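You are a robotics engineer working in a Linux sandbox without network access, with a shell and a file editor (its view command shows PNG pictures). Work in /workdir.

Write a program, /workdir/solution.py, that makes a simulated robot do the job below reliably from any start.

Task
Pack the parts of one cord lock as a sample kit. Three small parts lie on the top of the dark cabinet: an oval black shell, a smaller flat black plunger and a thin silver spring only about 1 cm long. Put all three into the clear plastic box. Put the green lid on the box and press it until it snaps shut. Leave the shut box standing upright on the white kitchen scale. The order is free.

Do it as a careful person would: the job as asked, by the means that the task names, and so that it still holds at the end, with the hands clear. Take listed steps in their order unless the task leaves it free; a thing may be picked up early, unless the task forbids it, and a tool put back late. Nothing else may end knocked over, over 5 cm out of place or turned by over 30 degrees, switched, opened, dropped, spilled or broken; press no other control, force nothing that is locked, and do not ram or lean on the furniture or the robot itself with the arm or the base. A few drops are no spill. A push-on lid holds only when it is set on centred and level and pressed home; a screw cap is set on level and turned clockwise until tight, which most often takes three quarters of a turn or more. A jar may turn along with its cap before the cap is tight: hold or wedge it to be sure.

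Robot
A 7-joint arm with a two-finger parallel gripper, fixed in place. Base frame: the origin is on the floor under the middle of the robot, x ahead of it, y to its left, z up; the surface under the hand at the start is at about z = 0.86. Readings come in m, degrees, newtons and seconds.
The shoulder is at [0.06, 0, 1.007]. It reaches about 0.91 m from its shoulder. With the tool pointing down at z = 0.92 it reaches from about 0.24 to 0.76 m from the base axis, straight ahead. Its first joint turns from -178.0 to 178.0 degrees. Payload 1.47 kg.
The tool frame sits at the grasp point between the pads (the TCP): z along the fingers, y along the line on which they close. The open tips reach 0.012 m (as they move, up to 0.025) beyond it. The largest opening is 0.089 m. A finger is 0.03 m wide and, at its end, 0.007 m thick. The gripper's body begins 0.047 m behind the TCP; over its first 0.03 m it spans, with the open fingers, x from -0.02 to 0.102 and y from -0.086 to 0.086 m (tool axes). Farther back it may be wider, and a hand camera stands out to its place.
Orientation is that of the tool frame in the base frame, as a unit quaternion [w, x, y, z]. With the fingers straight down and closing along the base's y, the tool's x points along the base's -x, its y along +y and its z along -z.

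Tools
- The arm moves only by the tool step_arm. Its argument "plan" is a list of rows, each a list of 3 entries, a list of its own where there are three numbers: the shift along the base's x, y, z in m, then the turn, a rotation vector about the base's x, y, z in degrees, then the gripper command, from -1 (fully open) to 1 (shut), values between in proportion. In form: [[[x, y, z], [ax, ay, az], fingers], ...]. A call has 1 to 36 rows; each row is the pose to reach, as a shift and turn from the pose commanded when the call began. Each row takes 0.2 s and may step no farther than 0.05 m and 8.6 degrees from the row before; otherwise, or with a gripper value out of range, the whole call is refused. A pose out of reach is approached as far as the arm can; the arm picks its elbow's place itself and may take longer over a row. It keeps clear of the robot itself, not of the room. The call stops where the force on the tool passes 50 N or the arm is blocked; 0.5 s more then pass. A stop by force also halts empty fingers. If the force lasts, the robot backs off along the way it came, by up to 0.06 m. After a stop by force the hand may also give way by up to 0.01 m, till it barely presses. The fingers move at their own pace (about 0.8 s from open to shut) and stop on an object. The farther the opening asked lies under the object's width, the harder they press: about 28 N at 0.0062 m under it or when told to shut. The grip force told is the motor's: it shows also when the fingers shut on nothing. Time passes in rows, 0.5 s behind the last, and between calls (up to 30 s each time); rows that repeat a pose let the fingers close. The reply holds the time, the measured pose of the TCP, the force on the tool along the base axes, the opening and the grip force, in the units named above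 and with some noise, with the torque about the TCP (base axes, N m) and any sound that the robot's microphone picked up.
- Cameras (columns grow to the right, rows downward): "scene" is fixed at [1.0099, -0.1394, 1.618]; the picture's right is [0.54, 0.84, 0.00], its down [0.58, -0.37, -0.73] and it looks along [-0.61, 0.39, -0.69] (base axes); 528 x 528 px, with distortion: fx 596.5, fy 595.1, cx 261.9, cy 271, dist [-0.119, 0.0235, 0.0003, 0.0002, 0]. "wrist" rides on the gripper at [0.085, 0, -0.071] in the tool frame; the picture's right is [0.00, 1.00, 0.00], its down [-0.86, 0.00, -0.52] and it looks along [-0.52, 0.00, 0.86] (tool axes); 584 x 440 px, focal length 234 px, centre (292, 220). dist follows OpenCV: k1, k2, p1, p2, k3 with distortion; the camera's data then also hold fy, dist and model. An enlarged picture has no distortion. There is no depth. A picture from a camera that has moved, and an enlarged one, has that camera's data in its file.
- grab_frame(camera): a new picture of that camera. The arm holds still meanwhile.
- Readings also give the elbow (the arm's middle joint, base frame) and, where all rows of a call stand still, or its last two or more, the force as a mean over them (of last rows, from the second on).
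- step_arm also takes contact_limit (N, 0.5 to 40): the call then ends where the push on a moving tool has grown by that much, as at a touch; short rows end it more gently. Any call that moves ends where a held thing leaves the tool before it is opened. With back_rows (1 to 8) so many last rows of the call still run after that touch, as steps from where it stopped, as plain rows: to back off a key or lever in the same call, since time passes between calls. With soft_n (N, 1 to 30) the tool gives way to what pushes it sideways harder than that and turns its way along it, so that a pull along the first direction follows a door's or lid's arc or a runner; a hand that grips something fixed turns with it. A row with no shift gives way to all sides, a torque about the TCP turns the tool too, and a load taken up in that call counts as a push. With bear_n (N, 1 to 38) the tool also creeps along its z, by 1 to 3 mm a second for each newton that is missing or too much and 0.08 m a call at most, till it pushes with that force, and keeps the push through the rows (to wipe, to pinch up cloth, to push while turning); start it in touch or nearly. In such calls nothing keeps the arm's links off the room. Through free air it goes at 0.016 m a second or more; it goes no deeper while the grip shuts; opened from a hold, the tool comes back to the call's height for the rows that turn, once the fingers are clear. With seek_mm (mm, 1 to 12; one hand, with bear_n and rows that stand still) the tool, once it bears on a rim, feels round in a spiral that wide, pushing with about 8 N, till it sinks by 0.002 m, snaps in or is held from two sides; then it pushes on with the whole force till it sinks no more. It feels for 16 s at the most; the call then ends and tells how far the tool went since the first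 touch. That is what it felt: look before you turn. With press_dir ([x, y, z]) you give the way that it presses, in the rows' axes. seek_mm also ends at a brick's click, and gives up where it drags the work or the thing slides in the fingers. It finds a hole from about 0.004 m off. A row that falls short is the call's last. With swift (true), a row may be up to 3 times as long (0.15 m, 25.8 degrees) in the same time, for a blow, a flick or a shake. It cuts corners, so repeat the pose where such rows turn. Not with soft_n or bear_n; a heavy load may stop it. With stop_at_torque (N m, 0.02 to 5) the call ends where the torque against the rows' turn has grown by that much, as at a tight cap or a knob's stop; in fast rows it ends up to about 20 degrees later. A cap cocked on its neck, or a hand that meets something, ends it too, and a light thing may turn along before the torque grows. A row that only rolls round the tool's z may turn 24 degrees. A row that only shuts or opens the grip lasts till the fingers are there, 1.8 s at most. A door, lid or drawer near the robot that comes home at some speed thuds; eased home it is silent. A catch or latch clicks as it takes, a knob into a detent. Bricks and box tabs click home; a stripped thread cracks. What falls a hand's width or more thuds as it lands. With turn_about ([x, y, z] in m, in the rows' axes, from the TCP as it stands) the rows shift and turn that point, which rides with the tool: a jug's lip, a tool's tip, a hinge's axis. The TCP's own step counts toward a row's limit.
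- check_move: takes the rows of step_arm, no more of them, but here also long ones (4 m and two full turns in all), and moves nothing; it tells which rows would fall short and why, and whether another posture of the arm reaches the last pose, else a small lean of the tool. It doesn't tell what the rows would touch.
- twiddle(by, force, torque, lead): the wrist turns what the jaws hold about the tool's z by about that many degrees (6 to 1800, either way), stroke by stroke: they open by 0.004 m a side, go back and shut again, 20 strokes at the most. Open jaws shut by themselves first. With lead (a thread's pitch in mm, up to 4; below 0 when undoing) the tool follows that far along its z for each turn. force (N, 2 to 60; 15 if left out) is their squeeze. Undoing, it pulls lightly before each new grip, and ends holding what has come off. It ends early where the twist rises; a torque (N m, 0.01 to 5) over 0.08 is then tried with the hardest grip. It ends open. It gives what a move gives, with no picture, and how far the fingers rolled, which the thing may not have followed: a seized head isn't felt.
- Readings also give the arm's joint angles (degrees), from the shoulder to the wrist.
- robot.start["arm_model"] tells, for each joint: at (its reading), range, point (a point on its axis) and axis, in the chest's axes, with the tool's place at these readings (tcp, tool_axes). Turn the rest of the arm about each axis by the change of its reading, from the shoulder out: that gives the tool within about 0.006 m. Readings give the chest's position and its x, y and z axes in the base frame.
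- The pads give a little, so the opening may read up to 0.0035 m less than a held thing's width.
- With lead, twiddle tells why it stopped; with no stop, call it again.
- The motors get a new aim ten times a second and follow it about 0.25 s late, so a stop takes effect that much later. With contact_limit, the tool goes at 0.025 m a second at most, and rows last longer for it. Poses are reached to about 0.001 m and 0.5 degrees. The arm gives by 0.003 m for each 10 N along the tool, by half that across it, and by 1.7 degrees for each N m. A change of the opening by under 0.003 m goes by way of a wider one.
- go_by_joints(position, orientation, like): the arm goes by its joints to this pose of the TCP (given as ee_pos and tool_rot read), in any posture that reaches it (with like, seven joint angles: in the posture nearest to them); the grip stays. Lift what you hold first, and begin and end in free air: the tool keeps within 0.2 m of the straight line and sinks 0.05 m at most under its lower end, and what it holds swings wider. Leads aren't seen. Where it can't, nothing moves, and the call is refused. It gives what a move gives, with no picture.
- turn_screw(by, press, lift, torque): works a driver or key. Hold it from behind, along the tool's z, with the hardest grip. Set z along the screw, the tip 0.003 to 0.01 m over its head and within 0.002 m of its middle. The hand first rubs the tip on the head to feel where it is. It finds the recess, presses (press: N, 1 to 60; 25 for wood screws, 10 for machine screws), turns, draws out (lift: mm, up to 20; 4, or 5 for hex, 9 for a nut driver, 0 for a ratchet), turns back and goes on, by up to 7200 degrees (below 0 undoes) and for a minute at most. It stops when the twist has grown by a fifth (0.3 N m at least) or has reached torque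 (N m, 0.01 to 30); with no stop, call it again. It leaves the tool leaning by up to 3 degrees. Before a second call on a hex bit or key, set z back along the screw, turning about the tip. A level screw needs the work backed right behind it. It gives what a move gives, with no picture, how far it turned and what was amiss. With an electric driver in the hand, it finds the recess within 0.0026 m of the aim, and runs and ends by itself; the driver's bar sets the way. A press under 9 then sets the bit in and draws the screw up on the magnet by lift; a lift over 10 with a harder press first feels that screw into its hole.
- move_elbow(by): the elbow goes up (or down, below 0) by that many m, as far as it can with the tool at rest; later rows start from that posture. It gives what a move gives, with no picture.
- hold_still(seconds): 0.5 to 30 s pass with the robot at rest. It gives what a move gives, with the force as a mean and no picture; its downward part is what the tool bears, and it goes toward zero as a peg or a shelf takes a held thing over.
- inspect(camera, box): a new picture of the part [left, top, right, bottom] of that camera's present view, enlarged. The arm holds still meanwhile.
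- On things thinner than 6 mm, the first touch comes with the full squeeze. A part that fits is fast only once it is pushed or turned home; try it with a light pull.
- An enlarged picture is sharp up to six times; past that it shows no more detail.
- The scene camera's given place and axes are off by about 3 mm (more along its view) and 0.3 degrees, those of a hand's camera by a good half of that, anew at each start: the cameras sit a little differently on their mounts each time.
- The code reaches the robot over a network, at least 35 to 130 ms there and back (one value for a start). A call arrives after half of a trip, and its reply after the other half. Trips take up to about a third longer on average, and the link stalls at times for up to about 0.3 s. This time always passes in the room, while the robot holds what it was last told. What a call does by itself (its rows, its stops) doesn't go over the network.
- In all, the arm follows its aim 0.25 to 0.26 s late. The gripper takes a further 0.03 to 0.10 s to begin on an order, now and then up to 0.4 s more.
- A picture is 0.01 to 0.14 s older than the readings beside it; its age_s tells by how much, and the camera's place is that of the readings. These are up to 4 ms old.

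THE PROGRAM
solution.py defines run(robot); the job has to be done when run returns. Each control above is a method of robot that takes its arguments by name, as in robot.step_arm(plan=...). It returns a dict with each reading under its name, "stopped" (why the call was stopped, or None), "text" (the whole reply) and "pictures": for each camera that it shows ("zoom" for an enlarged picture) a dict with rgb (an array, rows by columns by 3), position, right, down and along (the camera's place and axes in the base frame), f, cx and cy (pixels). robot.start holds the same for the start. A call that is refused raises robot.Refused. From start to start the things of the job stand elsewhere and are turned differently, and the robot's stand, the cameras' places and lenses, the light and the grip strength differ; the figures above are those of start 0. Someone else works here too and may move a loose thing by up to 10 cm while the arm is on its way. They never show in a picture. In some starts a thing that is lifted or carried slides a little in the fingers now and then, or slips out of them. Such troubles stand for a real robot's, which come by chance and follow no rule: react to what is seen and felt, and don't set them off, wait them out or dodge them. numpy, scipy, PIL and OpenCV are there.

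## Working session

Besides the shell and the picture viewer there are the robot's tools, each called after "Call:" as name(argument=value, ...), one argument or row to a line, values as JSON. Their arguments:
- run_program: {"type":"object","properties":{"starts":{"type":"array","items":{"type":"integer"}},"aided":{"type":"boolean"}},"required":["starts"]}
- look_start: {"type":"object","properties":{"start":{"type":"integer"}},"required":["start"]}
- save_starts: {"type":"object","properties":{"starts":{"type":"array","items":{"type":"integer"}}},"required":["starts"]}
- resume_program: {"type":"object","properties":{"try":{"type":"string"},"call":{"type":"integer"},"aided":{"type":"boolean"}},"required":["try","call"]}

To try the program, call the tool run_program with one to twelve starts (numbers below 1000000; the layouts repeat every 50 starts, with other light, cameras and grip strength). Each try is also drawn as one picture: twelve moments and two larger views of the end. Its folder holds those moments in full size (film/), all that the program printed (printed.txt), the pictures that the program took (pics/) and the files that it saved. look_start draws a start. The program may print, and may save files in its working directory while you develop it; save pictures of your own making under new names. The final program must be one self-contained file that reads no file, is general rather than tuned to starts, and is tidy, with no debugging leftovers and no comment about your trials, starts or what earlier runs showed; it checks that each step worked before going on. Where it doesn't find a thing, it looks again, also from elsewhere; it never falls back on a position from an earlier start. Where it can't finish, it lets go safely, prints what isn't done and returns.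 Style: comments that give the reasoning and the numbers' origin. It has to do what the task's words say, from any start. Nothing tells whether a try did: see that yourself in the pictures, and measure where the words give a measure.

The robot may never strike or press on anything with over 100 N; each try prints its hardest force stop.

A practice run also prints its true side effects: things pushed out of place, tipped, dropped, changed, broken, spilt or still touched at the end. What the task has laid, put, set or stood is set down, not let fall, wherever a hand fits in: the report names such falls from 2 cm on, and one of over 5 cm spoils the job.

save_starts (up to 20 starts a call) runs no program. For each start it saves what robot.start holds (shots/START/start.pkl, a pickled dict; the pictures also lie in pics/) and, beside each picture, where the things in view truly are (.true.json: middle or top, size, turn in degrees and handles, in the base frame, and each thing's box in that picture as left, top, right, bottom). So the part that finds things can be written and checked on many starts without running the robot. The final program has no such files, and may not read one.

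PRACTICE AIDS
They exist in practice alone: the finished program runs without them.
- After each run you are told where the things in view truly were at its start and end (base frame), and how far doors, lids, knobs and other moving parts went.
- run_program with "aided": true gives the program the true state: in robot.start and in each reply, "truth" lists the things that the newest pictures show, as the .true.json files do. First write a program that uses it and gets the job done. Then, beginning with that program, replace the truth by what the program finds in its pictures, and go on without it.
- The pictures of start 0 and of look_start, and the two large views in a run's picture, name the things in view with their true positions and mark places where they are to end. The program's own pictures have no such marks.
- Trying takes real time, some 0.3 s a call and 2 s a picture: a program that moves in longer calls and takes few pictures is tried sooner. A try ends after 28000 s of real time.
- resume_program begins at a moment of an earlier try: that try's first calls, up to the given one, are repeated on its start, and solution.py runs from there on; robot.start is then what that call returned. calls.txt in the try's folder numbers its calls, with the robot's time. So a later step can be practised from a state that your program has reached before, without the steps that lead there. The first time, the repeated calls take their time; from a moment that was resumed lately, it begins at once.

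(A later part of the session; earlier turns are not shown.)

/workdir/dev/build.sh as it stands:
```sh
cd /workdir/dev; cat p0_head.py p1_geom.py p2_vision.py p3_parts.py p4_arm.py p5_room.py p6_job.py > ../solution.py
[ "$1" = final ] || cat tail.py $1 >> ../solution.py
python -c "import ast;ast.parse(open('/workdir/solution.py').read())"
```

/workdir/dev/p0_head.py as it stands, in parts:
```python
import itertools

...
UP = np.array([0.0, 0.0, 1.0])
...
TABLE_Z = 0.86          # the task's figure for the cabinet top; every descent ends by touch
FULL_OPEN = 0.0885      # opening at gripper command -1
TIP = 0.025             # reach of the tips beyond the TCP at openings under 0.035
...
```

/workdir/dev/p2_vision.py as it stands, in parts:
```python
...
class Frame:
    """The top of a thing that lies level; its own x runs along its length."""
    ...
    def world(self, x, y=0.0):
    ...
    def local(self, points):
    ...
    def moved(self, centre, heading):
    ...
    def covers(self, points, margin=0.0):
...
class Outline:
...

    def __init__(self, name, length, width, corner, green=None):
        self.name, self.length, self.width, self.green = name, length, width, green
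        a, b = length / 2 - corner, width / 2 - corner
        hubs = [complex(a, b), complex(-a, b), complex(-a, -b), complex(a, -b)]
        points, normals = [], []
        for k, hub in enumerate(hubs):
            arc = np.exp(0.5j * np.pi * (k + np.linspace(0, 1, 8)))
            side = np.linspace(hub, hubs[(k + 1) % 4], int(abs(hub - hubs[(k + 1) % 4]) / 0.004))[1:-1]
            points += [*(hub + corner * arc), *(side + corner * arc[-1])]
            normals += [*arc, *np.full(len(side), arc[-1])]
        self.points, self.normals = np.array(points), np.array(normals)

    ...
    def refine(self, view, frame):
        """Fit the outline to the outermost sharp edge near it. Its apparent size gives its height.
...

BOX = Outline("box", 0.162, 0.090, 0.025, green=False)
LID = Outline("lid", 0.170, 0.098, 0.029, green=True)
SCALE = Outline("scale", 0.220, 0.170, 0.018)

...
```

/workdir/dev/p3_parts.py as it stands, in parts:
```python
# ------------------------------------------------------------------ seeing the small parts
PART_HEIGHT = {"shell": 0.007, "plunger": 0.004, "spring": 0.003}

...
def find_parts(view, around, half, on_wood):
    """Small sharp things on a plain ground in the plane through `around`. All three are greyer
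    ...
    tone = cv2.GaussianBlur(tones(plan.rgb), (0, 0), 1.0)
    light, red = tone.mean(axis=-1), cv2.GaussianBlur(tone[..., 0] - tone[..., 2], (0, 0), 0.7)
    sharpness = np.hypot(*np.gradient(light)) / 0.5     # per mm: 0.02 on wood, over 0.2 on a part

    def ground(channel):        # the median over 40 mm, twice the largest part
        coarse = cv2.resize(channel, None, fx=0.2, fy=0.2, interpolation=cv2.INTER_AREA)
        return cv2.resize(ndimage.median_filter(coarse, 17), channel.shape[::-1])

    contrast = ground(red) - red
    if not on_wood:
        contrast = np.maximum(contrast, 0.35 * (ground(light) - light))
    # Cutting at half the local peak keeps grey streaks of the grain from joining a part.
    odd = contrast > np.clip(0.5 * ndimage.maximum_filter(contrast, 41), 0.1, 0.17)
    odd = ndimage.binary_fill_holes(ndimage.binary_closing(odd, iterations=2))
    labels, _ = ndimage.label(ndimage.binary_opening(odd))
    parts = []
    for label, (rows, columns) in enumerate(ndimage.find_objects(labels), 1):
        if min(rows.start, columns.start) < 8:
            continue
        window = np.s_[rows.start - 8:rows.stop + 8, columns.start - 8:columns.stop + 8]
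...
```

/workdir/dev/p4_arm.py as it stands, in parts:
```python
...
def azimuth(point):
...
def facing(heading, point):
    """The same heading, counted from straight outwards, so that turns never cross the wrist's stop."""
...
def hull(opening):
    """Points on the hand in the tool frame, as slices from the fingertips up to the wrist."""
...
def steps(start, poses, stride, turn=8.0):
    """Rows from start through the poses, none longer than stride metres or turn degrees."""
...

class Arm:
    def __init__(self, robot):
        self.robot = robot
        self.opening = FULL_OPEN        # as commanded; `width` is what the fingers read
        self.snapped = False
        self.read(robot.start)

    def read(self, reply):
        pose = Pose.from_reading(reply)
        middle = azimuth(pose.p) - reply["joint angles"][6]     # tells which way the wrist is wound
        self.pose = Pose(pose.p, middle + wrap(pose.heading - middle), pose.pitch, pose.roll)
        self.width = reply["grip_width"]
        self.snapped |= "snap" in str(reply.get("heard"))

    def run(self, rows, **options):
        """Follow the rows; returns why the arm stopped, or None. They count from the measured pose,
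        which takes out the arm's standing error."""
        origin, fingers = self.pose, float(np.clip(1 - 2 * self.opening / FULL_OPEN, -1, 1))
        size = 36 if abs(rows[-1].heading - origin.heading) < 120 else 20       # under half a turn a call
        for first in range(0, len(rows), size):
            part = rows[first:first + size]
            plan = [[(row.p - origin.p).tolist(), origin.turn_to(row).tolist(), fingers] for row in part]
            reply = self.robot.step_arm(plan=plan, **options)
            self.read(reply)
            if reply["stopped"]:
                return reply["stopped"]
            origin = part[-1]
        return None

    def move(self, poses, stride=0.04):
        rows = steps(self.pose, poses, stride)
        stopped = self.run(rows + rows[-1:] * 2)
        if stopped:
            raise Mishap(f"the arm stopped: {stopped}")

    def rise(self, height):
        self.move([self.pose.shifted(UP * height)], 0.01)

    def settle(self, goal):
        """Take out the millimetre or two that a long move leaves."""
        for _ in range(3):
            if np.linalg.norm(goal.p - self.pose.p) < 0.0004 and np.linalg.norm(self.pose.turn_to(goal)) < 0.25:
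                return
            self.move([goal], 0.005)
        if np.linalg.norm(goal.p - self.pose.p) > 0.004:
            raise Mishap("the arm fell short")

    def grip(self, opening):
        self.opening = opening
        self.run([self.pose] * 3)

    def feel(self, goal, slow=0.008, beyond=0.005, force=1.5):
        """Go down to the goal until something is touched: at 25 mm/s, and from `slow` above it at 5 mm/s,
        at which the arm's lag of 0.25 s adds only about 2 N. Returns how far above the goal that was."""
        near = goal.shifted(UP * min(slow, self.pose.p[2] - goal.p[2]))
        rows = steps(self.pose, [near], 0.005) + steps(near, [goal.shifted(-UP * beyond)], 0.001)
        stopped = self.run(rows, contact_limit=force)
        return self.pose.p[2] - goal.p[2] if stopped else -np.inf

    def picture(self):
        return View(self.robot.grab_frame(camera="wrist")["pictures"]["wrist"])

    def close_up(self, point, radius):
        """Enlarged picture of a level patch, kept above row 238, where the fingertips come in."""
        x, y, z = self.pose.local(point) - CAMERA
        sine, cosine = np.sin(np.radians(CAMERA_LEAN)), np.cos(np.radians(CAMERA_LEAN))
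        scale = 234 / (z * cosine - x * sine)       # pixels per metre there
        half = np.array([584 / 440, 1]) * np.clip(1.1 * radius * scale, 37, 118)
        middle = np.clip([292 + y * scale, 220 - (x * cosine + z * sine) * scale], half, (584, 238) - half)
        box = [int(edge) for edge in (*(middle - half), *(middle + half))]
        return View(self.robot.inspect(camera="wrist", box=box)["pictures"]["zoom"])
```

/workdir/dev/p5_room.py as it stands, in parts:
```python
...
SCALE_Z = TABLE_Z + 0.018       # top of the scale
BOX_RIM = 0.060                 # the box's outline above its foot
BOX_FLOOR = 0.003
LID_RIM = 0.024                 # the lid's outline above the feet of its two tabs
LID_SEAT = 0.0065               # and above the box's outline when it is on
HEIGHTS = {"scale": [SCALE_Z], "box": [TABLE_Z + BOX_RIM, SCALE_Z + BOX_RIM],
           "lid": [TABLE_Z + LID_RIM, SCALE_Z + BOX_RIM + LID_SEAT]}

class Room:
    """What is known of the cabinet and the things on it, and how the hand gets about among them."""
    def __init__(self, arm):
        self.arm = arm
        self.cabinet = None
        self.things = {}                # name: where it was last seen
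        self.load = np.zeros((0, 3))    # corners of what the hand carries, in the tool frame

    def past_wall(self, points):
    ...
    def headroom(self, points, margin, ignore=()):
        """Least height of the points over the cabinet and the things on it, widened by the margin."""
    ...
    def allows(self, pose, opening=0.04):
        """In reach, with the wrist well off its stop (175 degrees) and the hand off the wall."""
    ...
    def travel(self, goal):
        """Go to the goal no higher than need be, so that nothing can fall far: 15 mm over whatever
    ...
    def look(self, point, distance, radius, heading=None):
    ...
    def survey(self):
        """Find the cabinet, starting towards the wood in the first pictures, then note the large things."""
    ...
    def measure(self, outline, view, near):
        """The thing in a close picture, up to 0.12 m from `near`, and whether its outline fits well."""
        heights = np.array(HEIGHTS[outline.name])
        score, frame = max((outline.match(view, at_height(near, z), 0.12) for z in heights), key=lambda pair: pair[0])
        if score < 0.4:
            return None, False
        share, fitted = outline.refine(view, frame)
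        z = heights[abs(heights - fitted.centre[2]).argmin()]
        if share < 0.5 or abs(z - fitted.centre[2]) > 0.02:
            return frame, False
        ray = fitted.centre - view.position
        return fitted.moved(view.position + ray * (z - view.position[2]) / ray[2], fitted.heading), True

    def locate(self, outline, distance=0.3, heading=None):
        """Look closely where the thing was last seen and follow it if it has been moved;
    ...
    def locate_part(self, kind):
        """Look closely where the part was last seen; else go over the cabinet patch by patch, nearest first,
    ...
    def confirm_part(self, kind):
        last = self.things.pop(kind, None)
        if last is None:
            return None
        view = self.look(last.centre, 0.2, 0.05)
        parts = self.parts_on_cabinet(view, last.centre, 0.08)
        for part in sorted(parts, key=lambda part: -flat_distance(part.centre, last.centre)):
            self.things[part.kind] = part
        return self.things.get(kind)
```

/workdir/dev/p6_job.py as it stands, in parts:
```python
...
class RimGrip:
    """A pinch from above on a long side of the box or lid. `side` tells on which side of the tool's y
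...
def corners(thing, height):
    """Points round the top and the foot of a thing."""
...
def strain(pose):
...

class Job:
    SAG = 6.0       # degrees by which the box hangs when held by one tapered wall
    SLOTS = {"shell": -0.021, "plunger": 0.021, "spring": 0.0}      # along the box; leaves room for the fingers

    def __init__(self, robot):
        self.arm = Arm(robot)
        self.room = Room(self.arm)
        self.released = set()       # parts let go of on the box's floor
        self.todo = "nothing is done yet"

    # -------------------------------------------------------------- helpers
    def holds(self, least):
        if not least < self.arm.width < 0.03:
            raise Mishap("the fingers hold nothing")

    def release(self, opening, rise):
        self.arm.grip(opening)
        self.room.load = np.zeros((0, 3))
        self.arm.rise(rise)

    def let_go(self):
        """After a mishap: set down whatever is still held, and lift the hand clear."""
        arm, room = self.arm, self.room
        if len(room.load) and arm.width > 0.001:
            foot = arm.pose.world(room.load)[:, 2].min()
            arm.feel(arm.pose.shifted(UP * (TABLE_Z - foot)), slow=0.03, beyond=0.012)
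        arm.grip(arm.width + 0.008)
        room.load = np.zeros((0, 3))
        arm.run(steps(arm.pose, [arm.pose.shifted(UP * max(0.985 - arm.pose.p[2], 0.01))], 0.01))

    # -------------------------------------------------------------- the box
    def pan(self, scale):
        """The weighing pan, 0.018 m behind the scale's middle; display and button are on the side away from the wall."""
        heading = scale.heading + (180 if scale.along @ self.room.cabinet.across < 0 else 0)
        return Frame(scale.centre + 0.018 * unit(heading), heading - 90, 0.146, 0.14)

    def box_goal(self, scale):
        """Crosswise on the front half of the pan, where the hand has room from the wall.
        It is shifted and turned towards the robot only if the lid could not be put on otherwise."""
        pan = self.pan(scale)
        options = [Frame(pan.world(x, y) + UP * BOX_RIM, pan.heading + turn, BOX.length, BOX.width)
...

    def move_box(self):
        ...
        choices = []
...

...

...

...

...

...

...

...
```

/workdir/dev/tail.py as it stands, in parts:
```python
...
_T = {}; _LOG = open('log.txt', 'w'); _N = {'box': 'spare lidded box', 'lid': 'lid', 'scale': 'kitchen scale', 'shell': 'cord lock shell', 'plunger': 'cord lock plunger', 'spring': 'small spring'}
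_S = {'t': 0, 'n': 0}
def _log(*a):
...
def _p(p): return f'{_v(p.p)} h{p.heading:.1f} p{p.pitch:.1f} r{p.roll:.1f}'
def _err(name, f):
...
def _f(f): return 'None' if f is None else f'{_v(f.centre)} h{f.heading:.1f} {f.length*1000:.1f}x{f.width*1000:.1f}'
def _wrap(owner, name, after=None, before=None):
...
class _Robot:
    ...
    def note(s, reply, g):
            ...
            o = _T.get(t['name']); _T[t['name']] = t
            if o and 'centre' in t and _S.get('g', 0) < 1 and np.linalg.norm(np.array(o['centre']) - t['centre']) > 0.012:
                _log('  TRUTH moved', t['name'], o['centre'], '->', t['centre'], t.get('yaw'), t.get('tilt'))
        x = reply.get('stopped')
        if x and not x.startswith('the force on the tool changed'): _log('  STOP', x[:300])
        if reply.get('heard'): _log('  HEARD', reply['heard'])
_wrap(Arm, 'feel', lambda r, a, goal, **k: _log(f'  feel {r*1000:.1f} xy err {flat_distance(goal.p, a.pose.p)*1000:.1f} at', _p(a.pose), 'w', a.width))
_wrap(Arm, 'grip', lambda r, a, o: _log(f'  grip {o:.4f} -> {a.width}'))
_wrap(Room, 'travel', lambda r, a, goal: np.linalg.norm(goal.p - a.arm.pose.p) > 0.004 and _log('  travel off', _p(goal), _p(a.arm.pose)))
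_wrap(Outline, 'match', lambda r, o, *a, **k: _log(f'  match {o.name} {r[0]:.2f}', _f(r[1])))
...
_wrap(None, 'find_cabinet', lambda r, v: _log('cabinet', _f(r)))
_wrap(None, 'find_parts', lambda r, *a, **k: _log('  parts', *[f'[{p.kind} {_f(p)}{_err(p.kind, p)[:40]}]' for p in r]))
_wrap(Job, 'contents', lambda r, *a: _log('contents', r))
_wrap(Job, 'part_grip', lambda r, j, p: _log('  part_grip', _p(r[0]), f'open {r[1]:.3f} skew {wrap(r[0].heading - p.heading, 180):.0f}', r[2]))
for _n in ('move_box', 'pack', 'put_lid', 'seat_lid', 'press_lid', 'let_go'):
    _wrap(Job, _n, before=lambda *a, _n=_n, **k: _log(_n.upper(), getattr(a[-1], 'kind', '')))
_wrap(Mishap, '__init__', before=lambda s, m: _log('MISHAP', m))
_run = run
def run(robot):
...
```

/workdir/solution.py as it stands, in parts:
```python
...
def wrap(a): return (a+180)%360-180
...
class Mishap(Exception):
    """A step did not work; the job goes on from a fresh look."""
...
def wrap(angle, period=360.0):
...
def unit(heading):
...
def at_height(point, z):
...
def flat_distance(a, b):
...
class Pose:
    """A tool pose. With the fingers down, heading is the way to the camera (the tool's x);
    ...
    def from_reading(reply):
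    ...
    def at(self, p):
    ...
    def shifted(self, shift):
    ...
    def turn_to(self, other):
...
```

View /workdir/dev/m.png

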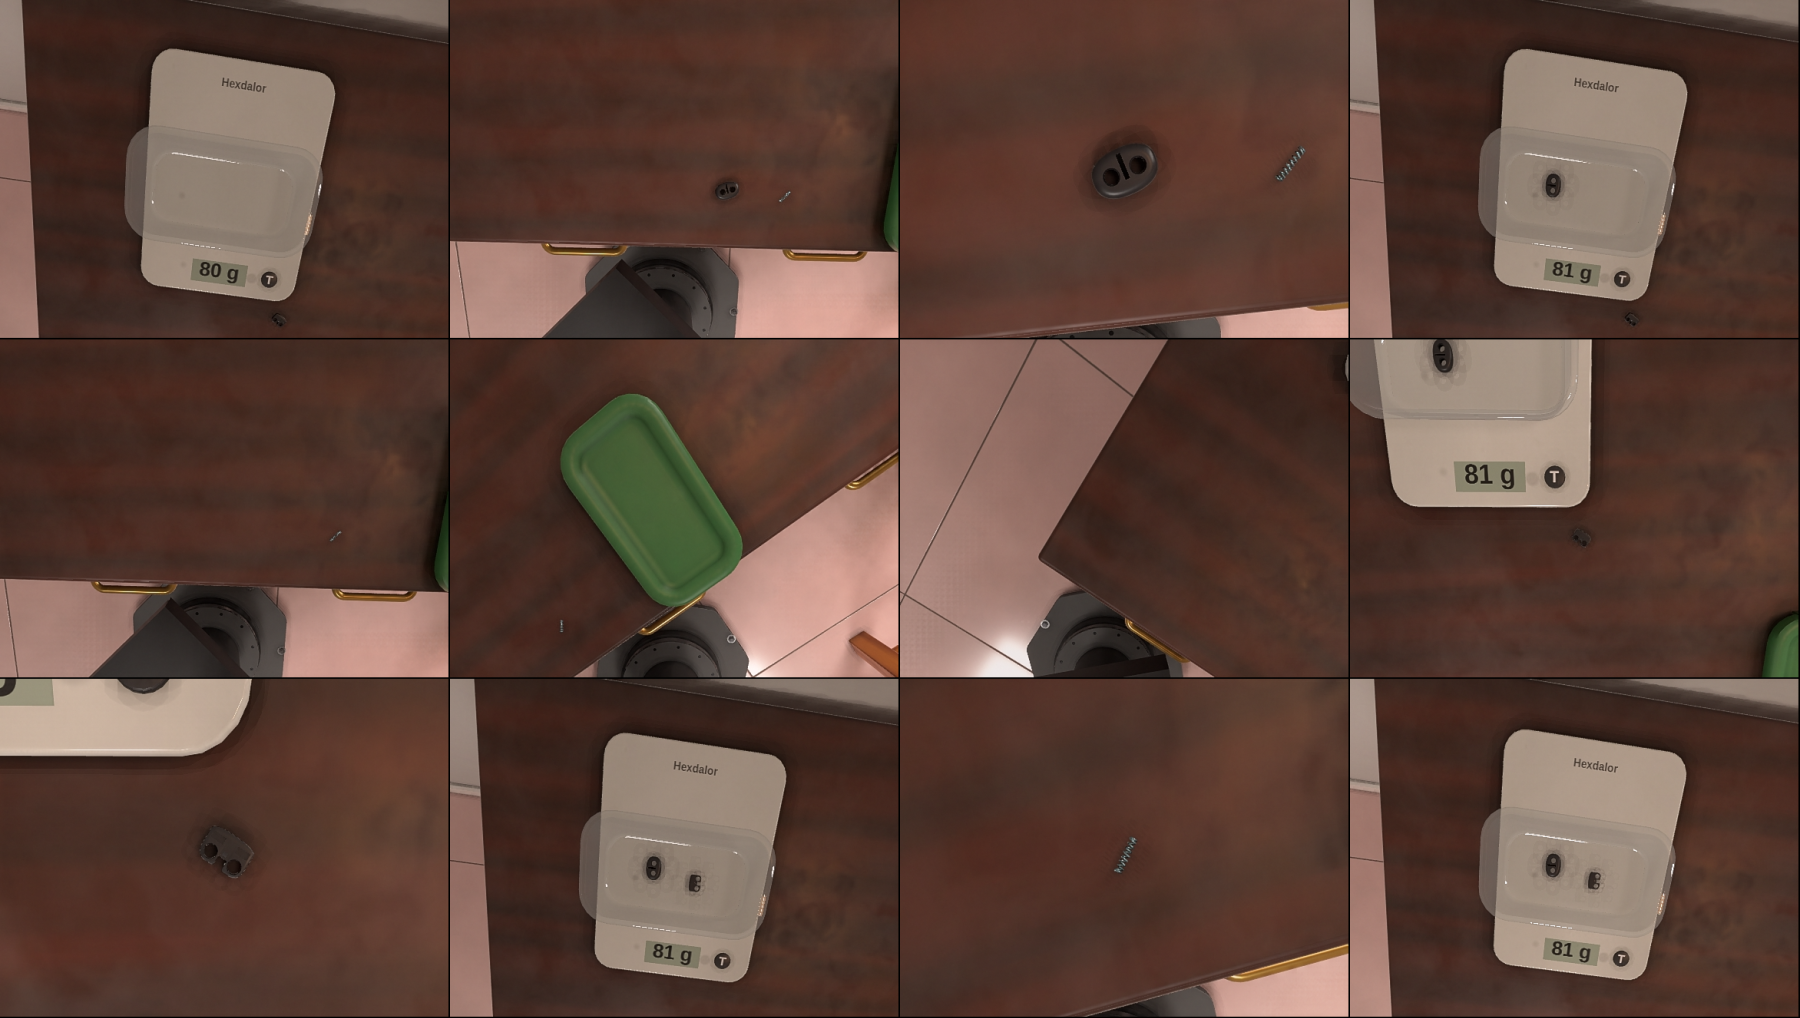

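```bash
cd /workdir/dev; python - <<'E'
s=open('p4_arm.py').read()
i=s.index('class Arm:'); j=s.index('    def picture(self):')
s=s[:i]+'''class Arm:
    """`pose` is the pose last commanded, from which all rows count; `measured` lies within 1.5 mm of it."""

    def __init__(self, robot):
        self.robot = robot
        self.opening = FULL_OPEN        # as commanded; `width` is what the fingers read
        self.snapped = False
        self.read(robot.start)
        self.pose = self.measured

    def read(self, reply):
        pose = Pose.from_reading(reply)
        middle = azimuth(pose.p) - reply["joint angles"][6]     # tells which way the wrist is wound
        self.measured = Pose(pose.p, middle + wrap(pose.heading - middle), pose.pitch, pose.roll)
        self.width = reply["grip_width"]
        self.snapped |= "snap" in str(reply.get("heard"))

    def run(self, rows, **options):
        """Follow the rows. True if they ended at a touch; any other stop is a mishap."""
        fingers = float(np.clip(1 - 2 * self.opening / FULL_OPEN, -1, 1))
        size = 36 if abs(rows[-1].heading - self.pose.heading) < 120 else 20    # under half a turn a call
        for first in range(0, len(rows), size):
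            part, start = rows[first:first + size], self.pose
            plan = [[(row.p - start.p).tolist(), start.turn_to(row).tolist(), fingers] for row in part]
            try:
                reply = self.robot.step_arm(plan=plan, **options)
            except self.robot.Refused as refusal:
                raise Mishap(f"a move was refused ({refusal})") from refusal
            self.read(reply)
            self.pose, stopped = part[-1], reply["stopped"]
            if stopped and "as much as was asked" in stopped:       # the command stays on the rows' line
                self.pose = min(steps(start, part, 0.0002), key=lambda row: np.linalg.norm(row.p - self.measured.p))
                return True
            if stopped:
                self.pose = self.measured
                raise Mishap(f"the arm {stopped.split(';')[0]}")
        # Small errors are mostly the joints' sticking and differ with each move; large ones are real.
        error = self.measured.p - self.pose.p
        if np.linalg.norm(error) > 0.004 or np.linalg.norm(self.pose.turn_to(self.measured)) > 1.5:
            self.pose = self.measured
        else:
            self.pose = self.pose.shifted(0.2 * error)
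        return False

    def move(self, poses, stride=0.04):
        rows = steps(self.pose, poses, stride)
        self.run(rows + rows[-1:] * 2)

    def rise(self, height):
        self.move([self.pose.shifted(UP * height)], 0.01)

    def grip(self, opening):
        self.opening = opening
        self.run([self.pose] * 3)

    def feel(self, goal, slow=0.008, beyond=0.005, force=1.5):
        """Go down to the goal until something is touched: at 25 mm/s, and from `slow` above it at 5 mm/s,
        at which the arm's lag of 0.25 s adds only about 2 N. Returns how far above the goal that was."""
        near = goal.shifted(UP * min(slow, self.pose.p[2] - goal.p[2]))
        rows = steps(self.pose, [near], 0.005) + steps(near, [goal.shifted(-UP * beyond)], 0.001)
        return self.measured.p[2] - goal.p[2] if self.run(rows, contact_limit=force) else -np.inf

'''+s[j:]
open('p4_arm.py','w').write(s)

s=open('p3_parts.py').read()
s=s.replace('''    contrast = ground(red) - red
    if not on_wood:
        contrast = np.maximum(contrast, 0.35 * (ground(light) - light))
''','''    contrast = ground(red) - red if on_wood else 0.35 * (ground(light) - light)
''').replace('PART_HEIGHT = {"shell": 0.007, "plunger": 0.004, "spring": 0.003}','PARTS = ("spring", "shell", "plunger")')
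open('p3_parts.py','w').write(s)

s=open('p5_room.py').read()
s=s.replace('''"lid": [TABLE_Z + LID_RIM, SCALE_Z + BOX_RIM + LID_SEAT]}''','''"lid": [TABLE_Z + LID_RIM, TABLE_Z + BOX_RIM + LID_SEAT, SCALE_Z + BOX_RIM + LID_SEAT]}''')
s=s.replace('''        self.load = np.zeros((0, 3))    # corners of what the hand carries, in the tool frame
''','''        self.held = None                # name of what the hand carries, that thing and the hand at the pick
        self.load = np.zeros((0, 3))    # its corners in the tool frame

    def take(self, name, pose, corners):
        self.held, self.load = (name, self.things.pop(name), pose), pose.local(corners)

    def carried(self):
        """Where the held thing is if it has kept its place in the fingers."""
        _, thing, pick = self.held
        pose = self.arm.measured
        return thing.moved(pose.world(pick.local(thing.centre)), thing.heading + pose.heading - pick.heading)

    def leave(self):
        if self.held is not None:
            self.things[self.held[0]] = self.carried()
        self.held, self.load = None, np.zeros((0, 3))
''')
s=s.replace('''        if share < 0.5 or abs(z - fitted.centre[2]) > 0.02:
            return frame, False
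''','''        if share < outline.share or abs(z - fitted.centre[2]) > 0.025:
            return frame, False
        if abs(z - fitted.centre[2]) > 0.008 and outline is not SCALE:
            return fitted, True         # it leans on something
''')
s=s.replace('''        view = self.look(last.centre, 0.2, 0.05)''','''        view = self.look(at_height(last.centre, TABLE_Z), 0.2, 0.05)''')
open('p5_room.py','w').write(s)

s=open('p2_vision.py').read()
s=s.replace('''    def __init__(self, name, length, width, corner, green=None):
        self.name, self.length, self.width, self.green = name, length, width, green
''','''    def __init__(self, name, length, width, corner, share, green=None):
        self.name, self.length, self.width, self.green = name, length, width, green
        self.share = share      # this much of it must fit in a close picture
''').replace('0.025, green=False','0.025, 0.7, green=False').replace('0.029, green=True','0.029, 0.6, green=True').replace('0.170, 0.018)','0.170, 0.018, 0.5)       # the box hides part of its edge')
open('p2_vision.py','w').write(s)

s=open('p6_job.py').read()
i=s.index('class Job:')
s=s[:i]+'''class Job:
    SAG = 6.0       # degrees by which the box hangs when held by one tapered wall
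    SLOTS = {"shell": -0.025, "spring": 0.0, "plunger": 0.025}      # along the box; leaves room for the fingers

    def __init__(self, robot):
        self.arm = Arm(robot)
        self.room = Room(self.arm)
        self.pan = None             # the weighing pan, once it has been measured
        self.way_back = None        # the pose that puts the held thing back on the cabinet
        self.lid_way = None         # how the lid was taken from the cabinet
        self.released = set()       # parts let go of on the box's floor
        self.packed = set()
        self.on_scale = False

    # -------------------------------------------------------------- taking and leaving
    def holds(self, least):
        if not least < self.arm.width < 0.03:
            raise Mishap("the fingers hold nothing")

    def release(self, opening, rise):
        self.arm.grip(opening)
        self.room.leave()
        self.arm.rise(rise)

    def let_go(self):
        """After a mishap: put back whatever is still held, and lift the hand clear."""
        arm, room = self.arm, self.room
        with contextlib.suppress(Mishap):
            if room.held is not None and arm.width > 0.001:
                room.travel(self.way_back.shifted(UP * 0.02))
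                arm.feel(self.way_back, slow=0.012, beyond=0.012)
        with contextlib.suppress(Mishap):
            if room.held is not None and arm.width > 0.001:         # the way back was barred
                foot = arm.pose.world(room.load)[:, 2].min()
                arm.feel(arm.pose.shifted(UP * (TABLE_Z - foot)), slow=0.03, beyond=0.012)
        room.leave()
        with contextlib.suppress(Mishap):
            arm.grip(min(arm.width + 0.01, FULL_OPEN))
        with contextlib.suppress(Mishap):
            arm.rise(max(1.0 - arm.pose.p[2], 0.01))

    # -------------------------------------------------------------- the box
    def measure_pan(self):
        """The pan lies 0.018 m behind the scale's middle; display and button are on the side away from the wall."""
        scale, _ = self.room.locate(SCALE, 0.36)
        heading = scale.heading + (180 if scale.along @ self.room.cabinet.across < 0 else 0)
        self.pan = Frame(scale.centre + 0.018 * unit(heading), heading - 90, 0.146, 0.14)

    def stands_on_pan(self, box):
        return self.pan.covers(box.centre, -0.03) and abs(box.centre[2] - SCALE_Z - BOX_RIM) < 0.008

    def box_goal(self):
        """Crosswise on the front half of the pan, where the hand has room from the wall.
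        It is shifted and turned towards the robot only if the lid could not be put on otherwise."""
        options = [Frame(self.pan.world(x, y) + UP * BOX_RIM, self.pan.heading + turn, BOX.length, BOX.width)
                   for turn in (0, 12, -12) for x in (0, 0.01, -0.01) for y in (-0.02, -0.028)]
        return next((goal for goal in options if self.lid_grips(goal)), options[0])

    def move_box(self, box):
        arm, room, goal = self.arm, self.room, self.box_goal()
        choices = []
        for side, flip, end, pitch, offset in itertools.product(
                (1, -1), (0, 180), (0, 180), range(-10, 41, 5), (0, 0.02, -0.02, 0.04, -0.04)):
            grip = RimGrip(side, 0.021, pitch, offset)
            place = grip.pose(goal, end, self.SAG)
            if not room.allows(place.shifted(UP * 0.03)):
                continue
            for roll in np.arange(self.SAG, 37, 5):
                pick = grip.pose(box, flip, roll)
                if room.allows(pick.shifted(UP * 0.015)):
                    cost = abs(pitch) + 2 * roll + 600 * abs(offset) + 0.1 * (strain(pick) + strain(place))
                    choices.append((cost, pick, place, grip.pose(box, flip, self.SAG)))
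                    break
        if not choices:
            raise Mishap("the box is out of reach")
        _, pick, place, level = min(choices, key=lambda choice: choice[0])
        arm.opening = 0.035
        room.travel(pick.shifted(-0.055 * pick.R[:, 2]))
        if arm.run(steps(arm.pose, [pick], 0.005), contact_limit=3):
            raise Mishap("the fingers met something above the box")
        arm.grip(0.0)
        self.holds(0.001)
        room.take("box", level, corners(box, BOX_RIM))
        self.way_back = pick
        arm.rise(0.015)
        room.travel(place.shifted(UP * 0.02))
        self.holds(0.001)
        if abs(arm.feel(place, slow=0.015, beyond=0.012, force=2)) > 0.015:
            raise Mishap("the box did not come down on the scale")
        self.release(0.03, 0.04)

    # -------------------------------------------------------------- the parts
    def contents(self, box, view):
        parts = find_parts(view, box.centre - UP * (BOX_RIM - BOX_FLOOR - 0.003), 0.1, on_wood=False)
        return {part.kind for part in parts if box.covers(part.centre, -0.012)}

    def part_grip(self, part):
        """The pose with the fingertips on the cabinet either side of the part, and the opening. The spring
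        is taken by its ends: across its 3 mm of round the pads ride over it. A pitched hand stands on one
        corner of each tip, so it grips near that corner."""
        room, choices = self.room, []
        ground = at_height(part.centre, part.centre[2] - 0.003)
        best, skews = (90, (0, 10, -10, 20, -20)) if part.kind == "spring" else (0, (0, 15, -15, 30, -30, 50, -50, 90))
        for flip, skew, spare, slide in itertools.product((0, 180), skews, (0.016, 0.009), (0, 0.008, -0.008)):
            cosine, sine, _ = abs(unit(best + skew))
            opening = part.width * cosine + part.length * sine + spare
            for pitch in (0, 6, 12, 18, 24, 30, 36, -6, -12):
                pose = Pose(ground, facing(part.heading + flip + best + skew, ground), pitch)
                pose = pose.shifted(-pose.R @ [-np.sign(pitch) * 0.01 if pitch else slide, 0, TIP])
                pose = pose.shifted(UP * (ground[2] - pose.world(hull(opening))[:, 2].min()))
                if room.allows(pose.shifted(UP * 0.012)):
                    blocked = room.headroom(pose.world(hull(opening)), 0.003, [part.kind]) < -0.001
                    cost = (500 * blocked + 40 * np.sin(np.radians(1.6 * abs(skew))) + pitch ** 2 / 20 + abs(pitch)
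                            + 0.05 * strain(pose) - 1000 * spare + 500 * abs(slide))
                    choices.append((cost, pose, opening))
                    break
        if not choices:
            raise Mishap(f"the {part.kind} is out of reach")
        return min(choices, key=lambda choice: choice[0])[1:]

    def slot(self, box, kind):
        """The pose that has the held part on the box's floor. Only along the box is there room for the knuckles."""
        floor = box.world(np.sign(box.along @ self.room.cabinet.along) * self.SLOTS[kind]) - UP * (BOX_RIM - BOX_FLOOR)
        heading = azimuth(floor) + wrap(box.heading + 90 - azimuth(floor), 180)
        for pitch in (8, 12, 16, 20):
            pose = Pose(floor, heading, pitch)
            pose = pose.shifted(-pose.R @ [-0.004, 0, TIP] + UP * 0.011 * np.sin(np.radians(pitch)))
            if self.room.allows(pose.shifted(UP * 0.075)):
                return pose
        raise Mishap("the inside of the box is out of reach")

    def pack(self, part):
        arm, room, kind = self.arm, self.room, part.kind
        slot = self.slot(room.things["box"], kind)
        pick, arm.opening = self.part_grip(part)
        room.travel(pick.shifted(UP * 0.045))
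        if abs(arm.feel(pick)) > 0.0025:
            raise Mishap(f"the fingers did not come down beside the {kind}")
        arm.grip(0.0)
        self.holds(0.002)
        room.take(kind, arm.pose, corners(part, 0.003))
        self.way_back = pick
        arm.rise(0.012)
        room.travel(slot.shifted(UP * 0.075))
        self.holds(0.002)
        if not -0.004 < arm.feel(slot, slow=0.012) < 0.012:
            raise Mishap(f"the {kind} did not come down on the box's floor")
        self.release(arm.width + 0.007, 0.075)
        self.released.add(kind)

    # -------------------------------------------------------------- the lid
    def lid_grips(self, box):
        """The ways in which an upright hand can hold the lid over this box, and push it from the same side."""
        seat = box.moved(box.centre + UP * LID_SEAT, box.heading)
        ways = []
        for grip, end in itertools.product((RimGrip(1, 0.001), RimGrip(-1, 0.001)), (0, 180)):
            pose = grip.pose(seat, end).shifted(UP * 0.026)
            if self.room.allows(pose) and self.room.allows(pose.shifted(-grip.side * 0.023 * pose.R[:, 1])):
                ways.append((grip, end))
        return ways

    def lid_choice(self, lid, box):
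        choices = [(20 * roll + strain(grip.pose(lid, flip)) + strain(grip.pose(box, end)), grip, flip, roll, end)
                   for grip, end in self.lid_grips(box) for flip in (0, 180) for roll in range(0, 26, 5)
                   if self.room.allows(grip.pose(lid, flip, roll).shifted(UP * 0.02))]
        if not choices:
            raise Mishap("the lid is out of reach")
        return min(choices, key=lambda choice: choice[0])[1:]

    def take_lid(self, lid, grip, flip, roll, depth=LID_RIM):
        """Pinch the raised rim. It stands only 4 mm over the recess, so the inner finger first touches down in that."""
        arm, room = self.arm, self.room
        pick = grip.pose(lid, flip, roll)
        arm.opening = 0.03
        room.travel(pick.shifted(UP * 0.04))
        if abs(arm.feel(pick, slow=0.012, beyond=0.012)) > 0.012:
            raise Mishap("the inner finger did not come down on the lid")
        arm.rise(0.0003 + 0.00016 * roll)
        arm.grip(0.0)
        self.holds(0.005)
        room.take("lid", grip.pose(lid, flip), corners(lid, depth))
        return pick

    def fetch_lid(self, box):
        room = self.room
        # Box and lid in hand are measured with the hand turned the same way, so the camera's mounting error cancels.
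        grip, _, _, end = self.lid_choice(room.things.get("lid") or room.locate(LID)[0], box)
        box, _ = room.locate(BOX, 0.25, grip.pose(box, end).heading)
        if not self.stands_on_pan(box):
            raise Mishap("the box has been moved")
        lid, _ = room.locate(LID)
        grip, flip, roll, end = self.lid_choice(lid, box)
        self.way_back = self.take_lid(lid, grip, flip, roll)
        self.lid_way = grip, grip.pose(box, end).heading
        self.put_lid(box)

    def retake_lid(self, lid):
        """The lid lies on the box but is not shut: lift it by the same side as before and seat it anew."""
        grip, heading = self.lid_way
        box = self.room.things["box"]
        if flat_distance(lid.centre, box.centre) < 0.01:        # its skirt has taken the box along
            box = self.room.things["box"] = box.moved(at_height(lid.centre, box.centre[2]), lid.heading)
        self.take_lid(lid, grip, 180 * round((heading - lid.heading) / 180), 0)
        if self.arm.snapped:
            self.release(0.024, 0.02)
        else:
            self.put_lid(box)

    def put_lid(self, box):
        """The skirt clears the box's flange by 0.5 mm a side, less than the arm can aim. So the lid is laid
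        on 2 mm towards the hand, where its near side sinks over the flange, and is then pushed home."""
        arm, room = self.arm, self.room
        grip, heading = self.lid_way
        seat = grip.pose(box.moved(box.centre + UP * LID_SEAT, box.heading), 180 * round((heading - box.heading) / 180))
        arm.rise(0.012)
        room.travel(seat.shifted(UP * 0.026))
        self.holds(0.005)
        share, held = LID.refine(arm.picture(), room.carried())
        if share < 0.35:
            raise Mishap("the lid has shifted in the fingers")
        turned = Pose(seat.p, arm.measured.heading + wrap(box.heading - held.heading, 180))
        seat = turned.at(at_height(box.centre - turned.R @ arm.measured.local(held.centre), seat.p[2]))
        inward = grip.side * unit(box.heading + 180 * round((heading - box.heading) / 180) - 90)
        # A tab that lands on an end of the box stops the lid 18 mm high; the skirt stops it 9 mm high.
        for along in (0.0, 0.0014, -0.0014, 0.0028, -0.0028, 0.0042, -0.0042):
            goal = seat.shifted(along * box.along - 0.002 * inward)
            arm.move([arm.pose.at(at_height(arm.pose.p, seat.p[2] + 0.024)), goal.shifted(UP * 0.024)], 0.003)
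            height = arm.feel(goal, slow=0.024)
            self.holds(0.005)
            if height < 0.0135:
                break
        if not -0.004 < height < 0.0135:
            raise Mishap("the lid did not go down over the box")
        self.release(0.022, 0.02 - height)
        if height > 0.004:
            self.push_lid(box, inward)
        room.things["lid"] = held.moved(box.centre + UP * LID_SEAT, box.heading)
        self.press_lid(room.things["lid"])

    def push_lid(self, box, inward):
        """Push the near skirt with the back of the shut fingers (7 mm thick) until the far skirt drops
        off the flange. The last 3 mm, which cover all errors, just slide the box along."""
        arm = self.arm
        touch = arm.pose.at(box.centre - (LID.width / 2 + 0.007) * inward + UP * (TIP + 0.001))
        start = touch.shifted(-0.009 * inward)
        arm.opening = 0.0
        arm.move([start.at(at_height(start.p, arm.pose.p[2]))], 0.01)
        if arm.run(steps(arm.pose, [start], 0.004), contact_limit=2):
            raise Mishap("the lid does not lie where it was put")
        arm.run(steps(start, [touch.shifted(0.003 * inward)] * 3, 0.001), contact_limit=4)
        arm.move([start, start.shifted(UP * 0.025)], 0.006)

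    def press_lid(self, lid):
        """Press the middle with shut fingers, first gently; 30 N is well within what a kitchen scale bears."""
        arm, room = self.arm, self.room
        headings = sorted(azimuth(lid.centre) + np.arange(-100, 101, 20), key=lambda h: abs(h - arm.pose.heading))
        poses = [Pose(lid.centre, heading, pitch) for pitch in (0, 6, 12, 18) for heading in headings]
        poses = [pose.shifted(-pose.R @ [-0.015 * np.sign(pose.pitch), 0, TIP]) for pose in poses]
        pose = next((pose for pose in poses if room.allows(pose.shifted(UP * 0.02), 0.0)), None)
        if pose is None:
            raise Mishap("the lid is out of reach")
        arm.opening = 0.0
        room.travel(pose.shifted(UP * 0.02))
        for force in (12, 30):
            arm.feel(pose, beyond=0.02, force=force)
            arm.move([pose.shifted(UP * 0.012)], 0.005)
            if arm.snapped:
                return
        raise Mishap("the lid did not snap")

    def move_shut_box(self, lid):
        arm, room, goal = self.arm, self.room, self.box_goal()
        grip, flip, roll, end = self.lid_choice(lid, goal)
        self.way_back = self.take_lid(lid, grip, flip, roll, BOX_RIM + LID_SEAT)
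        room.things.pop("box", None)
        place = grip.pose(goal.moved(goal.centre + UP * LID_SEAT, goal.heading), end)
        arm.rise(0.015)
        room.travel(place.shifted(UP * 0.02))
        if abs(arm.feel(place, slow=0.018)) > 0.015:
            raise Mishap("the shut box did not come down on the scale")
        self.release(0.024, 0.02)

    # -------------------------------------------------------------- the order of work
    def step(self):
        """Look at the state of things and do what is next. True once all is done. The box goes on the scale
        first: there it is within easy reach, and the parts show against the white."""
        room = self.room
        if room.cabinet is None:
            room.survey()
        if self.pan is None:
            self.measure_pan()
        if self.arm.snapped:
            lid, _ = room.locate(LID)
            self.measure_pan()
            self.on_scale = self.stands_on_pan(lid.moved(lid.centre - UP * LID_SEAT, lid.heading))
            if not self.on_scale:
                self.move_shut_box(room.locate(LID)[0])
            return self.on_scale
        if self.lid_way is not None:
            lid, _ = room.locate(LID)
            if lid.centre[2] > TABLE_Z + BOX_RIM:
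                self.retake_lid(lid)
                return False
        box, view = room.locate(BOX, 0.27)
        self.on_scale = self.stands_on_pan(box)
        if not self.on_scale:
            self.move_box(box)
            return False
        self.packed = self.contents(box, view)
        for kind in PARTS:
            part = None if kind in self.packed else room.locate_part(kind)
            if part is not None:
                self.pack(part)
                return False
            if kind in self.released:       # it was let go of in the box and lies nowhere else
                self.packed.add(kind)
        if len(self.packed) < len(PARTS):
            raise Mishap("a part was not found")
        self.fetch_lid(box)
        return False

    def left_to_do(self):
        left = [f"the {kind} is not in the box" for kind in PARTS if kind not in self.packed]
        return left + ["the lid is not shut"] * (not self.arm.snapped) + ["the box is not on the scale"] * (not self.on_scale)


def run(robot):
    job = Job(robot)
    for _ in range(20):     # six steps do the job; the rest are for mishaps
        try:
            if job.step():
                print("Done: the three parts are in the shut box, which stands on the scale.")
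                return
        except Mishap as mishap:
            print(f"Going on from a fresh look, since {mishap}.")
            job.let_go()
    print(f"Not done: {'; '.join(job.left_to_do())}.")
'''
open('p6_job.py','w').write(s)
s=open('p0_head.py').read().replace('import itertools','import contextlib\nimport itertools')
open('p0_head.py','w').write(s)
s=open('p2_vision.py').read()
open('p2_vision.py','w').write(s)

s=open('tail.py').read()
s=s.replace("if x and not x.startswith('the force on the tool changed')","if x and 'as much as was asked' not in x")
s=s.replace("xy err {flat_distance(goal.p, a.pose.p)*1000:.1f} at', _p(a.pose)","xy err {flat_distance(goal.p, a.measured.p)*1000:.1f} at', _p(a.measured)")
s=s.replace("np.linalg.norm(goal.p - a.arm.pose.p) > 0.004 and _log('  travel off', _p(goal), _p(a.arm.pose))","np.linalg.norm(goal.p - a.arm.measured.p) > 0.003 and _log('  travel off', _p(goal), _p(a.arm.measured))")
s=s.replace("""_wrap(None, 'find_parts', lambda r, *a, **k: _log('  parts', *[f'[{p.kind} {_f(p)}{_err(p.kind, p)[:40]}]' for p in r]))""",
"""_wrap(Room, 'parts_on_cabinet', lambda r, *a, **k: _log('  parts', *[f'[{p.kind} {_f(p)}{_err(p.kind, p)[:36]}]' for p in r]))""")
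s=s.replace("""skew {wrap(r[0].heading - p.heading, 180):.0f}', r[2]))""","""skew {wrap(r[0].heading - p.heading, 180):.0f}'))""")
s=s.replace("('move_box', 'pack', 'put_lid', 'seat_lid', 'press_lid', 'let_go')","('move_box', 'pack', 'fetch_lid', 'retake_lid', 'put_lid', 'push_lid', 'press_lid', 'move_shut_box', 'let_go')")
s=s.replace("_wrap(Mishap,","""def _rel():
    L, B = _T.get('lid'), _T.get('spare lidded box')
    if L and B and 'centre' in L:
        d = (np.array(L['centre']) - B['centre']) * 1000
        _log(f"  lid-box u {d @ unit(L['yaw']):.1f} v {d @ unit(L['yaw'] + 90):.1f} z {d[2]:.0f} tilt {L['tilt']} yaw {wrap(L['yaw'] - B['yaw'], 180)}")
_wrap(Job, 'push_lid', lambda *a: _rel(), lambda *a: _rel())
_wrap(Mishap,""")
s=s.replace("if o and 'centre' in t and _S.get('g', 0) < 1 and","if o and 'centre' in t and t['name'] != _N.get(_S.get('held')) and")
s=s.replace("_run = run","""_wrap(Room, 'take', lambda r, s, n, *a: _S.update(held=n))
_wrap(Room, 'leave', lambda r, s: _S.update(held=None))
_run = run""")
open('tail.py','w').write(s)
E
grep -n "PART_HEIGHT" *.py | head; bash build.sh; python -m pyflakes ../solution.py 2>/dev/null | head
```

```text
(no output)
```

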